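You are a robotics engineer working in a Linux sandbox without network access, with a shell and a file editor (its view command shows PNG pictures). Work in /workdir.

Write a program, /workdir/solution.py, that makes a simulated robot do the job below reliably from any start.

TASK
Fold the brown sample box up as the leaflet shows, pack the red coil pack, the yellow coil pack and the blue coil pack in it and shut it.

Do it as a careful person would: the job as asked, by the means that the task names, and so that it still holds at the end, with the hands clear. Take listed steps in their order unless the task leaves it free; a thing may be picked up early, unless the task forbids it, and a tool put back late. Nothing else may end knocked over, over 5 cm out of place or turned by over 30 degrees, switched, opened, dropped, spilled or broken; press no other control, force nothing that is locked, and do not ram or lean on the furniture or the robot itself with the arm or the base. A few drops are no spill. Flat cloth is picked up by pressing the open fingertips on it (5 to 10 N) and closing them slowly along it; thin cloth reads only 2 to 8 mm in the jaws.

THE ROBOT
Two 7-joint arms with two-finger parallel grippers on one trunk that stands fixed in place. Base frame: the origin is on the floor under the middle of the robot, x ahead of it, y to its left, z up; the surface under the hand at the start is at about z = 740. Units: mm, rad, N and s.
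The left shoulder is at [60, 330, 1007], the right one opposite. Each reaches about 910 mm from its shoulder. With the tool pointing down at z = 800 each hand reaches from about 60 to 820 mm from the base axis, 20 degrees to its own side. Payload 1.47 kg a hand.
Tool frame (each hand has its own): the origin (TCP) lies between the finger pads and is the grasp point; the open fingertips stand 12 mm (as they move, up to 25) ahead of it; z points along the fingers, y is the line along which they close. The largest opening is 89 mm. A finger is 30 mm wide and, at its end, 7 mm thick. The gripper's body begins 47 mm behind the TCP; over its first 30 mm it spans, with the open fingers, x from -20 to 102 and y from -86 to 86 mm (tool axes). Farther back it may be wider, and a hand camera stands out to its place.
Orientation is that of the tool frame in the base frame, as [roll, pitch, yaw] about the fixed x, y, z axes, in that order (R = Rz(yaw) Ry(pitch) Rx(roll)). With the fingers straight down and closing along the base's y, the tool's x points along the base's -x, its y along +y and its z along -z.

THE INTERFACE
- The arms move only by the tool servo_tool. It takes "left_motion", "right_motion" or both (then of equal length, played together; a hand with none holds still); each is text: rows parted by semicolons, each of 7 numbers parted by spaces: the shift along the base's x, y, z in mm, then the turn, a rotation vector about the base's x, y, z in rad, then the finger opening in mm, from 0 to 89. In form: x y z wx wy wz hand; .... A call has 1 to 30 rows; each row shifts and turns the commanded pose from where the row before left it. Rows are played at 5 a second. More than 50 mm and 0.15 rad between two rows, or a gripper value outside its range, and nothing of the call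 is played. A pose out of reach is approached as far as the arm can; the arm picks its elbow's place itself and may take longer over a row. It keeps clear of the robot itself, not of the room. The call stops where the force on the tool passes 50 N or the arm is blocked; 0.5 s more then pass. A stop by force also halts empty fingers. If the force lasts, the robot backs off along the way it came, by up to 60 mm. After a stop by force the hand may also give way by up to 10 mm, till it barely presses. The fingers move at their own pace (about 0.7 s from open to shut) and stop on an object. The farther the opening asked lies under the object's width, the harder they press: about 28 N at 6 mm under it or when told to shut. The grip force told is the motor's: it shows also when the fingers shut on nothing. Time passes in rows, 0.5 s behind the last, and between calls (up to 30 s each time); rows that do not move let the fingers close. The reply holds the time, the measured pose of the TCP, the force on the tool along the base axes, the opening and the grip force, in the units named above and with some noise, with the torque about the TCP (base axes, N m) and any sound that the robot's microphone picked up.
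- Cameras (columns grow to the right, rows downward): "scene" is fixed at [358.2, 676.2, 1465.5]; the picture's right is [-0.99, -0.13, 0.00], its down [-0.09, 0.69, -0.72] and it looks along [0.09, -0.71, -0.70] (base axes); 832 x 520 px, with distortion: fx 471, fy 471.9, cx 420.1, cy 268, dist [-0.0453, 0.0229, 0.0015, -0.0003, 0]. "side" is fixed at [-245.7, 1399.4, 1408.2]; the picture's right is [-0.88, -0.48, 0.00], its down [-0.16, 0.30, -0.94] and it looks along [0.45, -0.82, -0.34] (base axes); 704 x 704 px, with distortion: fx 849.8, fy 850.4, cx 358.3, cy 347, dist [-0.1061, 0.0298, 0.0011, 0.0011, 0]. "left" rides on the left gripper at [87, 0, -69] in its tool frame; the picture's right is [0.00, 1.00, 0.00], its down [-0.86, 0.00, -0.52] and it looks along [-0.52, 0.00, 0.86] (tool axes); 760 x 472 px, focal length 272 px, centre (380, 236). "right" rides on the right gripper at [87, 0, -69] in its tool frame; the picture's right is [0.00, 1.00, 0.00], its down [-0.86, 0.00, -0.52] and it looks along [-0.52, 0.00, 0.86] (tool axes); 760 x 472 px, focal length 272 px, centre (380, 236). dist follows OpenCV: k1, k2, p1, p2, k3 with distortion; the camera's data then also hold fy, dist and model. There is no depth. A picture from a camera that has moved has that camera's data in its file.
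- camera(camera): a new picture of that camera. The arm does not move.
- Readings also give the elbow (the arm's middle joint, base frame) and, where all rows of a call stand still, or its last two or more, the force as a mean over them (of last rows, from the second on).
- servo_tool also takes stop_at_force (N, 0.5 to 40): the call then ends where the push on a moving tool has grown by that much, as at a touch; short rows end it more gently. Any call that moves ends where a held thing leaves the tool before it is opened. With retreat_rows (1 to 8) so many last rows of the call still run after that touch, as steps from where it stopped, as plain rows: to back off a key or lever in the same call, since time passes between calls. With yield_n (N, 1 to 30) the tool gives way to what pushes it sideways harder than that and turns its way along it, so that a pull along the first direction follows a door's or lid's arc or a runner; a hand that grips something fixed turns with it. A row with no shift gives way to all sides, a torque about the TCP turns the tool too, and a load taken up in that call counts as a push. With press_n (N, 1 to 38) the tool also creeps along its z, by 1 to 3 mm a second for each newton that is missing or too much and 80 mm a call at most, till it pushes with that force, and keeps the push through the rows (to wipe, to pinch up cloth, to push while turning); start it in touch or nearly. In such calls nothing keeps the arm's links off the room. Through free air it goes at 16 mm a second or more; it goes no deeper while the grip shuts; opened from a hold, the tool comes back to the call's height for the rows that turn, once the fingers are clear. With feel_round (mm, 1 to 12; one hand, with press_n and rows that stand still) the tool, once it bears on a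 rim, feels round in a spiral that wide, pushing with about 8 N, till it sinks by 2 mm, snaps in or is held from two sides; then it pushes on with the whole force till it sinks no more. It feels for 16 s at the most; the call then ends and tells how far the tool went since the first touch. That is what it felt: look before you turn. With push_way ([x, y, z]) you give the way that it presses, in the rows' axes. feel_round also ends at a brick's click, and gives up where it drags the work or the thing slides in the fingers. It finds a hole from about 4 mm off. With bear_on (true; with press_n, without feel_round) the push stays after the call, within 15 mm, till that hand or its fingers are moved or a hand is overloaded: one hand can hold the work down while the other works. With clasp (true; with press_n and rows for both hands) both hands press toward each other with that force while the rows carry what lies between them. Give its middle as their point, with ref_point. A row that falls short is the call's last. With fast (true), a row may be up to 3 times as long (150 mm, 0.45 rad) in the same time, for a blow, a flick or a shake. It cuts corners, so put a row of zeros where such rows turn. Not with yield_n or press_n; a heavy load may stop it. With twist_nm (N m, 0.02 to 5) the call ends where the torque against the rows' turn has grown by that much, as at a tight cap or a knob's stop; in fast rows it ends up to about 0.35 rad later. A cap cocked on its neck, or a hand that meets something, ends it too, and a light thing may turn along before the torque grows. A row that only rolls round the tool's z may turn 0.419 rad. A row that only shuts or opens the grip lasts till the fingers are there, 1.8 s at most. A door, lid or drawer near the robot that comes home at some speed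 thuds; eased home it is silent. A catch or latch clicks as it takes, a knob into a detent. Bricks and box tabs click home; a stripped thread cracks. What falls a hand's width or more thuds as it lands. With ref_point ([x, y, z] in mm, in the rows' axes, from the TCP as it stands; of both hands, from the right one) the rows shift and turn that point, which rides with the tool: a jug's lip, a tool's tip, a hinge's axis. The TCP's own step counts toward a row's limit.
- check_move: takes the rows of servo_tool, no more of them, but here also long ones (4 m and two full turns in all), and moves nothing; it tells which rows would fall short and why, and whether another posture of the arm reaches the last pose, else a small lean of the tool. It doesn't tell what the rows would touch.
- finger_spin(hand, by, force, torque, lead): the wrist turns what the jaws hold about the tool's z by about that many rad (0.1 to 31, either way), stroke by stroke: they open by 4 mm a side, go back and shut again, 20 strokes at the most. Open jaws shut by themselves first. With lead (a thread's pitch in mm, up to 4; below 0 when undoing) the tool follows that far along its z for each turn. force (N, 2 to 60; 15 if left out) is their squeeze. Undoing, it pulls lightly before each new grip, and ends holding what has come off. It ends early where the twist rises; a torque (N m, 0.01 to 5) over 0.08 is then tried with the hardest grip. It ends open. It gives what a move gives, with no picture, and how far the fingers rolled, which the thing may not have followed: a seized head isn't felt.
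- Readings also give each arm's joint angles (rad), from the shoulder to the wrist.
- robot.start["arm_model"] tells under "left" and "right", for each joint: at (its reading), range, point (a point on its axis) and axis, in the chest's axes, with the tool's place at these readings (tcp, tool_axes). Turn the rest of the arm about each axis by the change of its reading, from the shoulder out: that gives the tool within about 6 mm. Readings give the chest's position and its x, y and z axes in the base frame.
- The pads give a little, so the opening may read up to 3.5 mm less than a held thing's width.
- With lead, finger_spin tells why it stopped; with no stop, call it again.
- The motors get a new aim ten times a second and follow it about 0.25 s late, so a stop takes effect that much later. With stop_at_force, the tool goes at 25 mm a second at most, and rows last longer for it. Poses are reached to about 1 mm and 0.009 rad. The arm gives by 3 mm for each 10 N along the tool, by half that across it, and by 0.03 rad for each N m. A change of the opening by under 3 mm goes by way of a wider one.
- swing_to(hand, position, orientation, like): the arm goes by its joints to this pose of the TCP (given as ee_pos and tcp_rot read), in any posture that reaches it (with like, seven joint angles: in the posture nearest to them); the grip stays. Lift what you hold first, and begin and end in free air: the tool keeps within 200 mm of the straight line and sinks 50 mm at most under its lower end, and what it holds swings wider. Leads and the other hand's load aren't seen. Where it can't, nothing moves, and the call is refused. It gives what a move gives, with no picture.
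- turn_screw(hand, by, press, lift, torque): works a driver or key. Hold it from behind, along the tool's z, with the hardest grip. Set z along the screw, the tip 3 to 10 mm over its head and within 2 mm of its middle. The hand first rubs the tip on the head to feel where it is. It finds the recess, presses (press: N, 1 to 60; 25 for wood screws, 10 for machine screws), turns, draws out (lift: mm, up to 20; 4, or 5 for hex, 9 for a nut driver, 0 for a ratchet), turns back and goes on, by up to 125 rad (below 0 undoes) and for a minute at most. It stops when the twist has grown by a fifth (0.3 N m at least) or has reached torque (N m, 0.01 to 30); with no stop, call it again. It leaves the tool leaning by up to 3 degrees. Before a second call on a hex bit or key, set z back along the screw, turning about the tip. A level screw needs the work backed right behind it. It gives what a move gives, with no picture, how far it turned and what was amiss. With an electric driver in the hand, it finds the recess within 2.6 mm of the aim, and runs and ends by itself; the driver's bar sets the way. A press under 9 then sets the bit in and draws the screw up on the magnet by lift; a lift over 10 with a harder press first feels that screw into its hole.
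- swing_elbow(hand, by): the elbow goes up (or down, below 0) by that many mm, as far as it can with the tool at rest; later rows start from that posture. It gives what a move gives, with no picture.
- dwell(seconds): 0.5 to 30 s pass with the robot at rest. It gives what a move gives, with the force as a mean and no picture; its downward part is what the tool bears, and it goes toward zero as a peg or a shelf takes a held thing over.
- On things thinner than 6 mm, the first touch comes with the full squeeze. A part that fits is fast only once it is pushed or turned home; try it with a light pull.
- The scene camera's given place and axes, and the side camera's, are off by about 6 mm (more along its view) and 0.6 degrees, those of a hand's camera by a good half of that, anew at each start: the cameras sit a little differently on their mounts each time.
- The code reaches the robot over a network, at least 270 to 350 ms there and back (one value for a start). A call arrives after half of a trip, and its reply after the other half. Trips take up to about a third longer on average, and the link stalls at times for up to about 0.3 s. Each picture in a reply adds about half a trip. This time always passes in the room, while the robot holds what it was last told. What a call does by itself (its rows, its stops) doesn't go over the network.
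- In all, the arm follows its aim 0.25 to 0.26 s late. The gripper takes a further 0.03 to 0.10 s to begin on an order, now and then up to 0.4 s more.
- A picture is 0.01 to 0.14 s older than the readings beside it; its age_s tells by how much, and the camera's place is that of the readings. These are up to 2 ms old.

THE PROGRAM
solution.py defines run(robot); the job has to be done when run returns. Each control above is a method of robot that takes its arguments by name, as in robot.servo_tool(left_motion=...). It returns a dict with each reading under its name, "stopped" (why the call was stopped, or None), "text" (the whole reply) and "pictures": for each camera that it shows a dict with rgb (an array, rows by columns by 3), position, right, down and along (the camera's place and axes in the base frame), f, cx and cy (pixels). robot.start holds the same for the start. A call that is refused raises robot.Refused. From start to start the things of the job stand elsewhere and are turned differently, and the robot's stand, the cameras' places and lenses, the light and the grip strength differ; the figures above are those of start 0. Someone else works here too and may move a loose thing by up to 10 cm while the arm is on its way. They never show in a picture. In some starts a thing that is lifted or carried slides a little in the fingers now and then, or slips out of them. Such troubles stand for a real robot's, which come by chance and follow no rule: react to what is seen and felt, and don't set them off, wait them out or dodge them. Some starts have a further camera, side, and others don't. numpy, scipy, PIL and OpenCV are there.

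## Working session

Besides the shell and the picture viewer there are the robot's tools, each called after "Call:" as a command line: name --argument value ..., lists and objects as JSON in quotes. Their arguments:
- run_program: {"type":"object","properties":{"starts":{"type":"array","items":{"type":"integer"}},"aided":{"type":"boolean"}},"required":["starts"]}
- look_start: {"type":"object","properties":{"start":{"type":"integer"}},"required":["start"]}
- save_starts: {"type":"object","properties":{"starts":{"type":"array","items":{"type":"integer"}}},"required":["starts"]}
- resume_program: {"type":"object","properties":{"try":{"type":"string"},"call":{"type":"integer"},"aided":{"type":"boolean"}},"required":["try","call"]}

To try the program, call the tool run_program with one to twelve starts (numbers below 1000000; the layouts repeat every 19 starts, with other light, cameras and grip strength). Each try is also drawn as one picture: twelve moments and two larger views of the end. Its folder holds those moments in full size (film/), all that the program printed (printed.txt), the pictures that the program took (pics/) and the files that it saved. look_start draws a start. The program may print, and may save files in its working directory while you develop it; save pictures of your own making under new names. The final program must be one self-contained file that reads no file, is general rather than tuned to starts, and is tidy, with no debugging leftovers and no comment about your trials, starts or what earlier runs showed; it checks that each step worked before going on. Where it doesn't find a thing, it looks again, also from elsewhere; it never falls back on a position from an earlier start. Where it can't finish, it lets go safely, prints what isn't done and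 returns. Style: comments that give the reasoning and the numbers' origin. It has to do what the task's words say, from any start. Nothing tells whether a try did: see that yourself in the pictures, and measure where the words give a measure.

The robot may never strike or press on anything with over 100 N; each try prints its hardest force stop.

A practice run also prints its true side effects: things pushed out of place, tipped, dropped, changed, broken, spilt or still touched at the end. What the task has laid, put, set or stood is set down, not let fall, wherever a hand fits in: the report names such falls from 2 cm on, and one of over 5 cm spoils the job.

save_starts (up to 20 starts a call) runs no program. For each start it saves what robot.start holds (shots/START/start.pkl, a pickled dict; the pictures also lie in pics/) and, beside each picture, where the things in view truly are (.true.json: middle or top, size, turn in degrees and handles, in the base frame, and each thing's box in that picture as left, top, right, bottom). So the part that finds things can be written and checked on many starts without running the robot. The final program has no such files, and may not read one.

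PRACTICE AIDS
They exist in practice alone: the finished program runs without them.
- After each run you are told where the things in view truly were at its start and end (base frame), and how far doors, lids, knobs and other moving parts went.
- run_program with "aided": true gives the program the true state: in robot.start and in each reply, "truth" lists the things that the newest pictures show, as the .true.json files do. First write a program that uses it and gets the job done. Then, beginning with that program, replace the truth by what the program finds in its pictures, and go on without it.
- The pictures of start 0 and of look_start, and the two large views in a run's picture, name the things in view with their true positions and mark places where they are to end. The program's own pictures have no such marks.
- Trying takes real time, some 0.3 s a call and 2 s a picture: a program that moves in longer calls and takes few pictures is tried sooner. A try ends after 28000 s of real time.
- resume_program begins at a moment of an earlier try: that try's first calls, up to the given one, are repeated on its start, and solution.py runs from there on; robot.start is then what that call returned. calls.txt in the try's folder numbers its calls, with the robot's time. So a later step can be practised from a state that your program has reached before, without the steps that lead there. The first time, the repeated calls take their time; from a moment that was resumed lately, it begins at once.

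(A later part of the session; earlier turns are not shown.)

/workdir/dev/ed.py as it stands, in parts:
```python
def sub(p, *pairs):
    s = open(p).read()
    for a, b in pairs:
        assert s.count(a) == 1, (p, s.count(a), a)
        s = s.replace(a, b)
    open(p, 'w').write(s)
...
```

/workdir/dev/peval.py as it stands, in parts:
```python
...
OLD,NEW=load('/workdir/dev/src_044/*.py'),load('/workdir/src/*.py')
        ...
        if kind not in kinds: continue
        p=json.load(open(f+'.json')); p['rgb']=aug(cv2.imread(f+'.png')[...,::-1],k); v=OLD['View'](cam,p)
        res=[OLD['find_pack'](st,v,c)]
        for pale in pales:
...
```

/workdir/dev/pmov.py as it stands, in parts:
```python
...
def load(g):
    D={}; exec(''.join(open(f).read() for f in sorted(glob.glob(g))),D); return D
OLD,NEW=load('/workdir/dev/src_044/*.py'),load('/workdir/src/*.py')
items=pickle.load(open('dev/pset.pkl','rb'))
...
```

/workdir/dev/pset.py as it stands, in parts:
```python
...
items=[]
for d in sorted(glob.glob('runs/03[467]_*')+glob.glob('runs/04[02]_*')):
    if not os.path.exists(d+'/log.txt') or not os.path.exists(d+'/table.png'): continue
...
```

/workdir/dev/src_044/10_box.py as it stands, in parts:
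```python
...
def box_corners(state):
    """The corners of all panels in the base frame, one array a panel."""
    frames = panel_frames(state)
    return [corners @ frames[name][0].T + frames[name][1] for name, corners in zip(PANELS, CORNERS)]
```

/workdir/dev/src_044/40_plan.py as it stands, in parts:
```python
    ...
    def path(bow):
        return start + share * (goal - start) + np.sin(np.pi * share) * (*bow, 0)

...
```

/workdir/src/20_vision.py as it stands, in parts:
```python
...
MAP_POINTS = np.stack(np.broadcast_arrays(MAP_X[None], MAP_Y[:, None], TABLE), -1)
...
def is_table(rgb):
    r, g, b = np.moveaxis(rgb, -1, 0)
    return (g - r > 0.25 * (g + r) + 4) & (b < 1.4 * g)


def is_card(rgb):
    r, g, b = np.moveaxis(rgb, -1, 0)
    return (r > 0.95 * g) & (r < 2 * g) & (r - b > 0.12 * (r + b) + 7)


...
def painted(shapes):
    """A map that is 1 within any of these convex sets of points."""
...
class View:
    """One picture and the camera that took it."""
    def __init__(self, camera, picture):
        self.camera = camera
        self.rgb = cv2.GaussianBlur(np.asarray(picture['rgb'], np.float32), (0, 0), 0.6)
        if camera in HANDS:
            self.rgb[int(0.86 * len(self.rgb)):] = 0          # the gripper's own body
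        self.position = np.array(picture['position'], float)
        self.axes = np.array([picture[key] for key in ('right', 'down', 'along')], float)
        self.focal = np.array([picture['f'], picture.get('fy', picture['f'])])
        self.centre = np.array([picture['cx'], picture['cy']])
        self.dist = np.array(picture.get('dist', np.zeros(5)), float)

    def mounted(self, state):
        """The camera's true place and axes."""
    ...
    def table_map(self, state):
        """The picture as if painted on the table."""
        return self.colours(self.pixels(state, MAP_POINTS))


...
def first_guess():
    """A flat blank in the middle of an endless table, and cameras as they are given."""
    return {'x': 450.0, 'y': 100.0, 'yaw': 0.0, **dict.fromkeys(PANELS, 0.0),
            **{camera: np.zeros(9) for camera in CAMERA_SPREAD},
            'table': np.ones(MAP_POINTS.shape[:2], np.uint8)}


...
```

Call:
save_starts --starts '[540,541,542,543,544,545,546,547,548,549,550,551,552,553,554,555,556,557,558,559]'

```text
shots/540: start.pkl, pics/000_scene.true.json, pics/000_right.true.json, pics/000_left.true.json, pics/000_side.true.json
shots/541: start.pkl, pics/000_scene.true.json, pics/000_right.true.json, pics/000_left.true.json, pics/000_side.true.json
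shots/542: start.pkl, pics/000_scene.true.json, pics/000_right.true.json, pics/000_left.true.json, pics/000_side.true.json
shots/543: start.pkl, pics/000_scene.true.json, pics/000_right.true.json, pics/000_left.true.json, pics/000_side.true.json
shots/544: start.pkl, pics/000_scene.true.json, pics/000_right.true.json, pics/000_left.true.json, pics/000_side.true.json
shots/545: start.pkl, pics/000_scene.true.json, pics/000_right.true.json, pics/000_left.true.json, pics/000_side.true.json
shots/546: start.pkl, pics/000_scene.true.json, pics/000_right.true.json, pics/000_left.true.json, pics/000_side.true.json
shots/547: start.pkl, pics/000_scene.true.json, pics/000_right.true.json, pics/000_left.true.json, pics/000_side.true.json
shots/548: start.pkl, pics/000_scene.true.json, pics/000_right.true.json, pics/000_left.true.json, pics/000_side.true.json
shots/549: start.pkl, pics/000_scene.true.json, pics/000_right.true.json, pics/000_left.true.json, pics/000_side.true.json
shots/550: start.pkl, pics/000_scene.true.json, pics/000_right.true.json, pics/000_left.true.json, pics/000_side.true.json
shots/551: start.pkl, pics/000_scene.true.json, pics/000_right.true.json, pics/000_left.true.json, pics/000_side.true.json
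shots/552: start.pkl, pics/000_scene.true.json, pics/000_right.true.json, pics/000_left.true.json, pics/000_side.true.json
shots/553: start.pkl, pics/000_scene.true.json, pics/000_right.true.json, pics/000_left.true.json, pics/000_side.true.json
shots/554: start.pkl, pics/000_scene.true.json, pics/000_right.true.json, pics/000_left.true.json, pics/000_side.true.json
shots/555: start.pkl, pics/000_scene.true.json, pics/000_right.true.json, pics/000_left.true.json, pics/000_side.true.json
shots/556: start.pkl, pics/000_scene.true.json, pics/000_right.true.json, pics/000_left.true.json, pics/000_side.true.json
shots/557: start.pkl, pics/000_scene.true.json, pics/000_right.true.json, pics/000_left.true.json, pics/000_side.true.json
shots/558: start.pkl, pics/000_scene.true.json, pics/000_right.true.json, pics/000_left.true.json, pics/000_side.true.json
shots/559: start.pkl, pics/000_scene.true.json, pics/000_right.true.json, pics/000_left.true.json, pics/000_side.true.json
```

Call:
save_starts --starts '[560,561,562,563,564,565,566,567,568,569,570,571,572,573,574,575,576,577,578,579]'

```text
shots/560: start.pkl, pics/000_scene.true.json, pics/000_right.true.json, pics/000_left.true.json, pics/000_side.true.json
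shots/561: start.pkl, pics/000_scene.true.json, pics/000_right.true.json, pics/000_left.true.json, pics/000_side.true.json
shots/562: start.pkl, pics/000_scene.true.json, pics/000_right.true.json, pics/000_left.true.json, pics/000_side.true.json
shots/563: start.pkl, pics/000_scene.true.json, pics/000_right.true.json, pics/000_left.true.json, pics/000_side.true.json
shots/564: start.pkl, pics/000_scene.true.json, pics/000_right.true.json, pics/000_left.true.json, pics/000_side.true.json
shots/565: start.pkl, pics/000_scene.true.json, pics/000_right.true.json, pics/000_left.true.json, pics/000_side.true.json
shots/566: start.pkl, pics/000_scene.true.json, pics/000_right.true.json, pics/000_left.true.json, pics/000_side.true.json
shots/567: start.pkl, pics/000_scene.true.json, pics/000_right.true.json, pics/000_left.true.json, pics/000_side.true.json
shots/568: start.pkl, pics/000_scene.true.json, pics/000_right.true.json, pics/000_left.true.json, pics/000_side.true.json
shots/569: start.pkl, pics/000_scene.true.json, pics/000_right.true.json, pics/000_left.true.json, pics/000_side.true.json
shots/570: start.pkl, pics/000_scene.true.json, pics/000_right.true.json, pics/000_left.true.json, pics/000_side.true.json
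shots/571: start.pkl, pics/000_scene.true.json, pics/000_right.true.json, pics/000_left.true.json, pics/000_side.true.json
shots/572: start.pkl, pics/000_scene.true.json, pics/000_right.true.json, pics/000_left.true.json, pics/000_side.true.json
shots/573: start.pkl, pics/000_scene.true.json, pics/000_right.true.json, pics/000_left.true.json, pics/000_side.true.json
shots/574: start.pkl, pics/000_scene.true.json, pics/000_right.true.json, pics/000_left.true.json, pics/000_side.true.json
shots/575: start.pkl, pics/000_scene.true.json, pics/000_right.true.json, pics/000_left.true.json, pics/000_side.true.json
shots/576: start.pkl, pics/000_scene.true.json, pics/000_right.true.json, pics/000_left.true.json, pics/000_side.true.json
shots/577: start.pkl, pics/000_scene.true.json, pics/000_right.true.json, pics/000_left.true.json, pics/000_side.true.json
shots/578: start.pkl, pics/000_scene.true.json, pics/000_right.true.json, pics/000_left.true.json, pics/000_side.true.json
shots/579: start.pkl, pics/000_scene.true.json, pics/000_right.true.json, pics/000_left.true.json, pics/000_side.true.json
```

```bash
cd /workdir; python3 -c "
import json
d=json.load(open('shots/500/pics/000_left.true.json')); print(type(d)); print(json.dumps(d)[:900])"
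```

```text
<class 'dict'>
{"time_s": 0.0, "things": [{"name": "brown sample box", "centre": [419.0, 110.0, 741.0], "size": [173.0, 183.0, 3.0], "yaw": -14.0, "tilt": 0, "foot_top_z": [740.0, 743.0], "box": [321, 90, 469, 231]}, {"name": "red coil pack", "centre": [522.0, -280.0, 757.0], "size": [110.0, 34.0, 22.0], "yaw": 45.0, "tilt": 0, "foot_top_z": [746.0, 768.0], "box": [110, 202, 194, 261]}, {"name": "brown sample box inside", "top": [419.0, 111.0, 743.0], "size": [146.0, 146.0], "yaw": -14.0}, {"name": "yellow coil pack", "centre": [477.0, -232.0, 757.0], "size": [110.0, 34.0, 22.0], "yaw": 40.0, "tilt": 0, "foot_top_z": [746.0, 768.0], "box": [127, 174, 212, 240]}, {"name": "blue coil pack", "centre": [432.0, -184.0, 757.0], "size": [110.0, 34.0, 22.0], "yaw": 44.0, "tilt": 0, "foot_top_z": [746.0, 768.0], "box": [146, 144, 234, 215]}, {"name": "sample board", "centre": [477.0, -232.0, 743.0], "size": [13
```

```bash
cd /workdir; cat > dev/light.py <<'E'
import sys, json, glob, pickle, numpy as np, cv2, os
exec(''.join(open(f).read() for f in sorted(glob.glob('/workdir/src/*.py'))))
rows=[]
dirs=[(int(os.path.basename(d)),d) for d in glob.glob('shots/5??')]+[(-int(d.split('start')[1]),d) for d in glob.glob('runs/04[24]_*')+glob.glob('runs/03[467]_*')]
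lay={}
for s in range(19):
    T={t['name']:t for c in ('left','scene','right') for t in json.load(open('shots/%d/pics/000_%s.true.json'%(s,c)))['things']}
    lay[s]=T
for s,d in sorted(dirs):
    T=lay[abs(s)%19]; b=T['brown sample box']; st=first_guess(); st.update(x=b['centre'][0],y=b['centre'][1],yaw=b['yaw'])
    for cam in ('left','right','scene'):
        f=d+'/pics/000_'+cam; p=json.load(open(f+'.json')); raw=cv2.imread(f+'.png')[...,::-1]; p['rgb']=raw; v=View(cam,p)
        m=v.table_map(st); inside=painted(box_corners(st))
        card=m[cv2.erode(inside,np.ones((9,9),np.uint8))>0]; card=card[(card.max(1)>95)&(card[:,0]>0.9*card[:,1])&(card[:,0]>card[:,2])]
        h,sa,va=cv2.split(cv2.cvtColor(m,cv2.COLOR_RGB2HSV)); tab=m[(h>140)&(h<205)&(sa>0.25)&(va>45)&(MAP_POINTS[...,0]>280)&(MAP_POINTS[...,0]<720)&(abs(MAP_POINTS[...,1])<500)]
        g=cv2.cvtColor(raw,cv2.COLOR_RGB2GRAY).astype(np.float32)
        e1=np.percentile(np.hypot(*np.gradient(cv2.GaussianBlur(g,(0,0),0.5))),99.7); e2=np.percentile(np.hypot(*np.gradient(cv2.GaussianBlur(g,(0,0),2))),99.7)
        c=np.median(card,0) if len(card)>300 else np.full(3,np.nan)
        rows.append((s,'lrs'.index(cam[0]),*c,is_card(card).mean() if len(card)>300 else np.nan,(c[0]-c[2]-7)/(c[0]+c[2]),*np.median(tab,0),is_table(tab).mean(),np.percentile((tab[:,1]-tab[:,0]-4)/(tab[:,1]+tab[:,0]),3),e1/e2))
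R=np.array(rows); np.save('dev/light.npy',R)
names='cr cg cb is_card cardmargin tr tg tb is_table tablemargin sharp'.split()
for cam in range(3):
    r=R[R[:,1]==cam]; print('cam',cam)
    for k,n in enumerate(names):
        if n in('cg','tr'): continue
        new=r[(r[:,0]>0)&~np.isnan(r[:,k+2])]; old=r[r[:,0]<=0][:,k+2]; o=np.argsort(new[:,k+2])
        if len(o)>3: print('  %-11s tried %.2f..%.2f  low %s  high %s'%(n,np.nanmin(old),np.nanmax(old),' '.join('%d:%.2f'%(x[0],x[k+2]) for x in new[o[:3]]),' '.join('%d:%.2f'%(x[0],x[k+2]) for x in new[o[-2:]])))
E
python3 dev/light.py
```

```text
cam 0
  cr          tried 142.71..222.07  low 537:129.26 525:143.45 555:146.95  high 515:241.94 549:252.76
  cb          tried 90.88..149.55  low 537:77.47 525:77.65 555:85.31  high 519:157.31 573:157.50
  is_card     tried 0.74..1.00  low 530:0.00 526:0.77 540:0.95  high 545:1.00 525:1.00
  cardmargin  tried 0.12..0.27  low 530:0.10 526:0.12 540:0.13  high 525:0.27 514:0.27
  tg          tried 85.28..134.08  low 537:77.11 547:79.33 558:84.70  high 515:143.83 574:151.67
  tb          tried 77.24..123.04  low 537:68.80 562:72.03 547:72.75  high 519:130.76 574:139.49
  is_table    tried 0.97..0.99  low 522:0.97 528:0.98 541:0.98  high 514:0.99 535:0.99
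  tablemargin tried 0.27..0.44  low 522:0.28 528:0.28 541:0.29  high 565:0.42 535:0.42
  sharp       tried 1.89..3.19  low 532:1.79 529:1.85 559:1.90  high 521:3.17 572:3.31
cam 1
  cr          tried 117.69..241.43  low 525:139.09 577:147.62 565:148.31  high 576:240.32 556:241.10
  cb          tried 70.68..175.50  low 525:76.33 577:88.21 524:91.64  high 573:163.31 556:171.52
  is_card     tried 0.36..1.00  low 521:0.98 556:0.98 574:0.99  high 528:1.00 525:1.00
  cardmargin  tried 0.12..0.26  low 574:0.14 521:0.14 526:0.14  high 505:0.27 528:0.27
  tg          tried 75.82..150.34  low 547:82.05 525:83.50 524:83.87  high 556:131.11 573:133.08
  tb          tried 66.56..143.93  low 525:70.23 547:73.45 524:73.71  high 573:126.41 556:126.94
  is_table    tried 0.98..1.00  low 541:0.98 526:0.98 522:0.98  high 563:0.99 548:0.99
  tablemargin tried 0.31..0.41  low 528:0.29 541:0.30 522:0.31  high 543:0.43 548:0.43
  sharp       tried 1.53..3.20  low 523:1.71 568:1.71 549:1.74  high 508:3.19 532:3.38
cam 2
  cr          tried 128.39..218.20  low 525:126.77 546:127.29 544:140.09  high 502:247.48 578:248.08
  cb          tried 79.49..152.30  low 525:66.55 546:79.75 544:85.04  high 578:142.04 502:164.44
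  is_card     tried 0.94..1.00  low 507:0.83 561:0.85 540:0.93  high 568:1.00 576:1.00
  cardmargin  tried 0.13..0.26  low 507:0.13 526:0.15 530:0.15  high 576:0.27 525:0.28
  tg          tried 79.64..124.23  low 546:77.70 547:79.35 525:80.55  high 578:131.65 502:134.11
  tb          tried 70.38..118.58  low 525:65.98 546:71.11 547:72.19  high 573:116.23 502:123.49
  is_table    tried 0.95..0.99  low 541:0.95 560:0.95 568:0.96  high 579:0.99 567:0.99
  tablemargin tried 0.20..0.38  low 541:0.19 560:0.20 568:0.21  high 567:0.37 546:0.41
  sharp       tried 2.15..3.26  low 578:2.06 568:2.09 572:2.17  high 564:3.20 526:3.29
```

```bash
cd /workdir; python3 - <<'E'
import cv2,numpy as np
ims=[cv2.resize(cv2.imread('shots/%d/pics/000_%s.png'%a),(480,298)) for a in ((530,'left'),(526,'left'),(507,'scene'),(549,'left'),(537,'left'),(525,'scene'))]
cv2.imwrite('dev/ym.png',np.vstack([np.hstack(ims[:3]),np.hstack(ims[3:])]))
R=np.load('dev/light.npy'); R=R[~np.isnan(R[:,2])]
w=np.log(R[:,2]/R[:,4]); A=np.c_[np.ones(len(R)),np.log(R[:,9]/R[:,8]),np.log(R[:,7]/R[:,8]),np.log(R[:,8]/110)]
for cols in ((0,),(0,1),(0,1,2),(0,1,2,3)):
    c=np.linalg.lstsq(A[:,cols],w,rcond=None)[0]; e=w-A[:,cols]@c; print(cols,c.round(2),e.std().round(3),e.min().round(2),e.max().round(2))
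print(np.percentile(R[:,9]/R[:,8],(0,50,100)).round(2),np.percentile(R[:,7]/R[:,8],(0,50,100)).round(2),np.percentile(R[:,2]/R[:,3],(0,50,100)).round(2),np.percentile(R[:,3]/R[:,4],(0,50,100)).round(2))
for r in R[np.argsort(w)[:8]]: print(r.round(2).tolist())
E
```

```text
(0,) [0.46] 0.069 -0.2 0.18
(0, 1) [ 0.3  -1.63] 0.03 -0.09 0.09
(0, 1, 2) [ 0.44 -1.53  0.11] 0.03 -0.08 0.08
(0, 1, 2, 3) [ 0.72 -1.3   0.32 -0.19] 0.022 -0.06 0.06
[0.82 0.9  1.  ] [0.23 0.28 0.34] [1.06 1.19 1.29] [1.2  1.34 1.51]
[530.0, 0.0, 159.56, 150.03, 123.34, 0.0, 0.1, 22.5, 98.68, 98.31, 0.98, 0.37, 2.61]
[-314.0, 1.0, 204.6, 190.95, 154.94, 0.5, 0.12, 32.09, 120.12, 115.36, 0.98, 0.31, 2.01]
[-56.0, 1.0, 169.69, 160.63, 128.19, 0.36, 0.12, 24.97, 103.32, 98.88, 0.99, 0.41, 2.89]
[526.0, 0.0, 176.49, 160.08, 131.14, 0.77, 0.12, 26.17, 102.95, 101.57, 0.98, 0.33, 2.18]
[-402.0, 0.0, 202.8, 179.68, 149.55, 0.92, 0.13, 32.56, 124.51, 123.04, 0.98, 0.36, 1.96]
[-207.0, 0.0, 149.46, 138.81, 110.14, 0.74, 0.12, 21.06, 92.03, 88.7, 0.98, 0.4, 2.7]
[540.0, 0.0, 178.55, 164.88, 131.02, 0.95, 0.13, 27.57, 111.25, 105.69, 0.98, 0.33, 2.13]
[507.0, 2.0, 156.55, 143.29, 114.79, 0.83, 0.13, 26.97, 102.58, 99.73, 0.96, 0.22, 3.15]
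```

View /workdir/dev/ym.png

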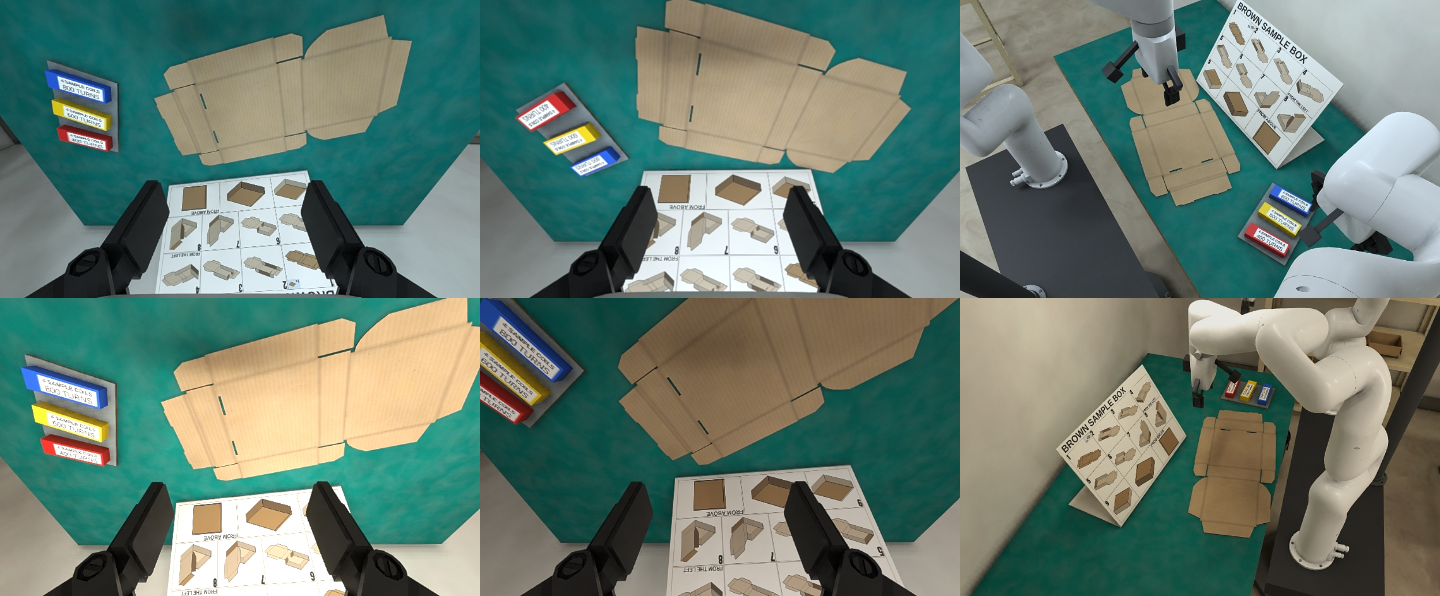

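```bash
cd /workdir; python3 - <<'E'
exec(open('dev/ed.py').read())
sub('src/20_vision.py',
('''            self.rgb[int(0.86 * len(self.rgb)):] = 0          # the gripper's own body
''','''            self.rgb[int(0.86 * len(self.rgb)):] = 0          # the gripper's own body
        # White balance: in neutral light the table's blue is 0.9 of its green, and light that
        # is bluer than that is less red by about 0.6 of the difference.
        table = self.rgb[is_table(self.rgb)]
        if len(table) > 1000:
            cast = np.clip(np.median(table[:, 2] / table[:, 1]) / 0.9, 0.85, 1.15)
            self.rgb *= (cast ** 0.6, 1, 1 / cast)
'''),("(r - b > 0.12 * (r + b) + 7)","(r - b > 0.11 * (r + b) + 7)"))
sub('dev/peval.py',("v=OLD['View'](cam,p)\n        res=[OLD['find_pack'](st,v,c)]","v=OLD['View'](cam,p)\n        res=[OLD['find_pack'](st,v,c)]; v=NEW['View'](cam,p)"))
E
python3 dev/light.py | grep -E "cam|card|is_table"; (python3 dev/peval.py close,inbox none,bright 0 v > dev/pe1.txt &  python3 dev/peval.py close,inbox blue,warm 0 v > dev/pe2.txt; wait); cat dev/pe1.txt dev/pe2.txt | sed -e 's/med [^|]*|//'
```

```text
cam 0
  is_card     tried 1.00..1.00  low 518:1.00 516:1.00 504:1.00  high 545:1.00 552:1.00
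  cardmargin  tried 0.18..0.23  low 540:0.17 505:0.18 578:0.18  high 565:0.23 544:0.24
  is_table    tried 0.97..0.99  low 522:0.97 528:0.98 541:0.98  high 565:0.99 535:0.99
cam 1
  is_card     tried 0.99..1.00  low 519:0.99 500:0.99 576:0.99  high 528:1.00 556:1.00
  cardmargin  tried 0.16..0.24  low 504:0.17 578:0.18 543:0.18  high 544:0.23 537:0.23
  is_table    tried 0.98..0.99  low 541:0.98 528:0.98 555:0.98  high 563:0.99 548:0.99
cam 2
  is_card     tried 0.99..1.00  low 561:0.85 540:0.93 507:0.97  high 568:1.00 576:1.00
  cardmargin  tried 0.18..0.24  low 504:0.18 578:0.18 500:0.18  high 528:0.23 544:0.23
  is_table    tried 0.96..0.99  low 541:0.95 568:0.95 569:0.95  high 546:0.99 548:0.99
none close right blue 44  med 1.2 p90 1.4 bad 0
none close right red 44  med 1.4 p90 1.6 bad 0
none close right yellow 74  med 1.5 p90 2.4 bad 0
none inbox right blue 39  med 1.8 p90 2.1 bad 0
none inbox right red 39  med 1.2 p90 1.4 bad 0
none inbox right yellow 39  med 0.9 p90 1.1 bad 0
bright close right blue 44  med 1.2 p90 1.4 bad 0
bright close right red 44  med 1.3 p90 1.6 bad 0
bright close right yellow 74  med 1.4 p90 2.2 bad 0
bright inbox right blue 39  med 1.8 p90 2.1 bad 0
bright inbox right red 39  med 1.1 p90 1.4 bad 0
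bright inbox right yellow 39  med 0.9 p90 1.2 bad 0
blue close right blue 44  med 1.2 p90 1.4 bad 0
blue close right red 44  med 1.5 p90 1.7 bad 0
blue close right yellow 74  med 1.5 p90 2.4 bad 0
blue inbox right blue 39  med 1.8 p90 2.1 bad 0
blue inbox right red 39  med 1.3 p90 1.4 bad 0
blue inbox right yellow 39  med 0.8 p90 1.1 bad 0
warm close right blue 44  med 1.3 p90 1.4 bad 0
warm close right red 44  med 1.4 p90 1.6 bad 0
warm close right yellow 74  med 1.5 p90 2.4 bad 0
warm inbox right blue 39  med 1.8 p90 2.1 bad 0
warm inbox right red 39  med 1.2 p90 1.4 bad 0
warm inbox right yellow 39  med 0.9 p90 1.2 bad 0
```

```bash
cd /workdir; grep -n "White balance" -A6 src/20_vision.py; ./mk.sh dev/harness.py; cp -r src dev/src_045
```

```text
50:        # White balance: in neutral light the table's blue is 0.9 of its green, and light that
51-        # is bluer than that is less red by about 0.6 of the difference.
52-        table = self.rgb[is_table(self.rgb)]
53-        if len(table) > 1000:
54-            cast = np.clip(np.median(table[:, 2] / table[:, 1]) / 0.9, 0.85, 1.15)
55-            self.rgb *= (cast ** 0.6, 1, 1 / cast)
56-        self.position = np.array(picture['position'], float)
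1701 solution.py
```

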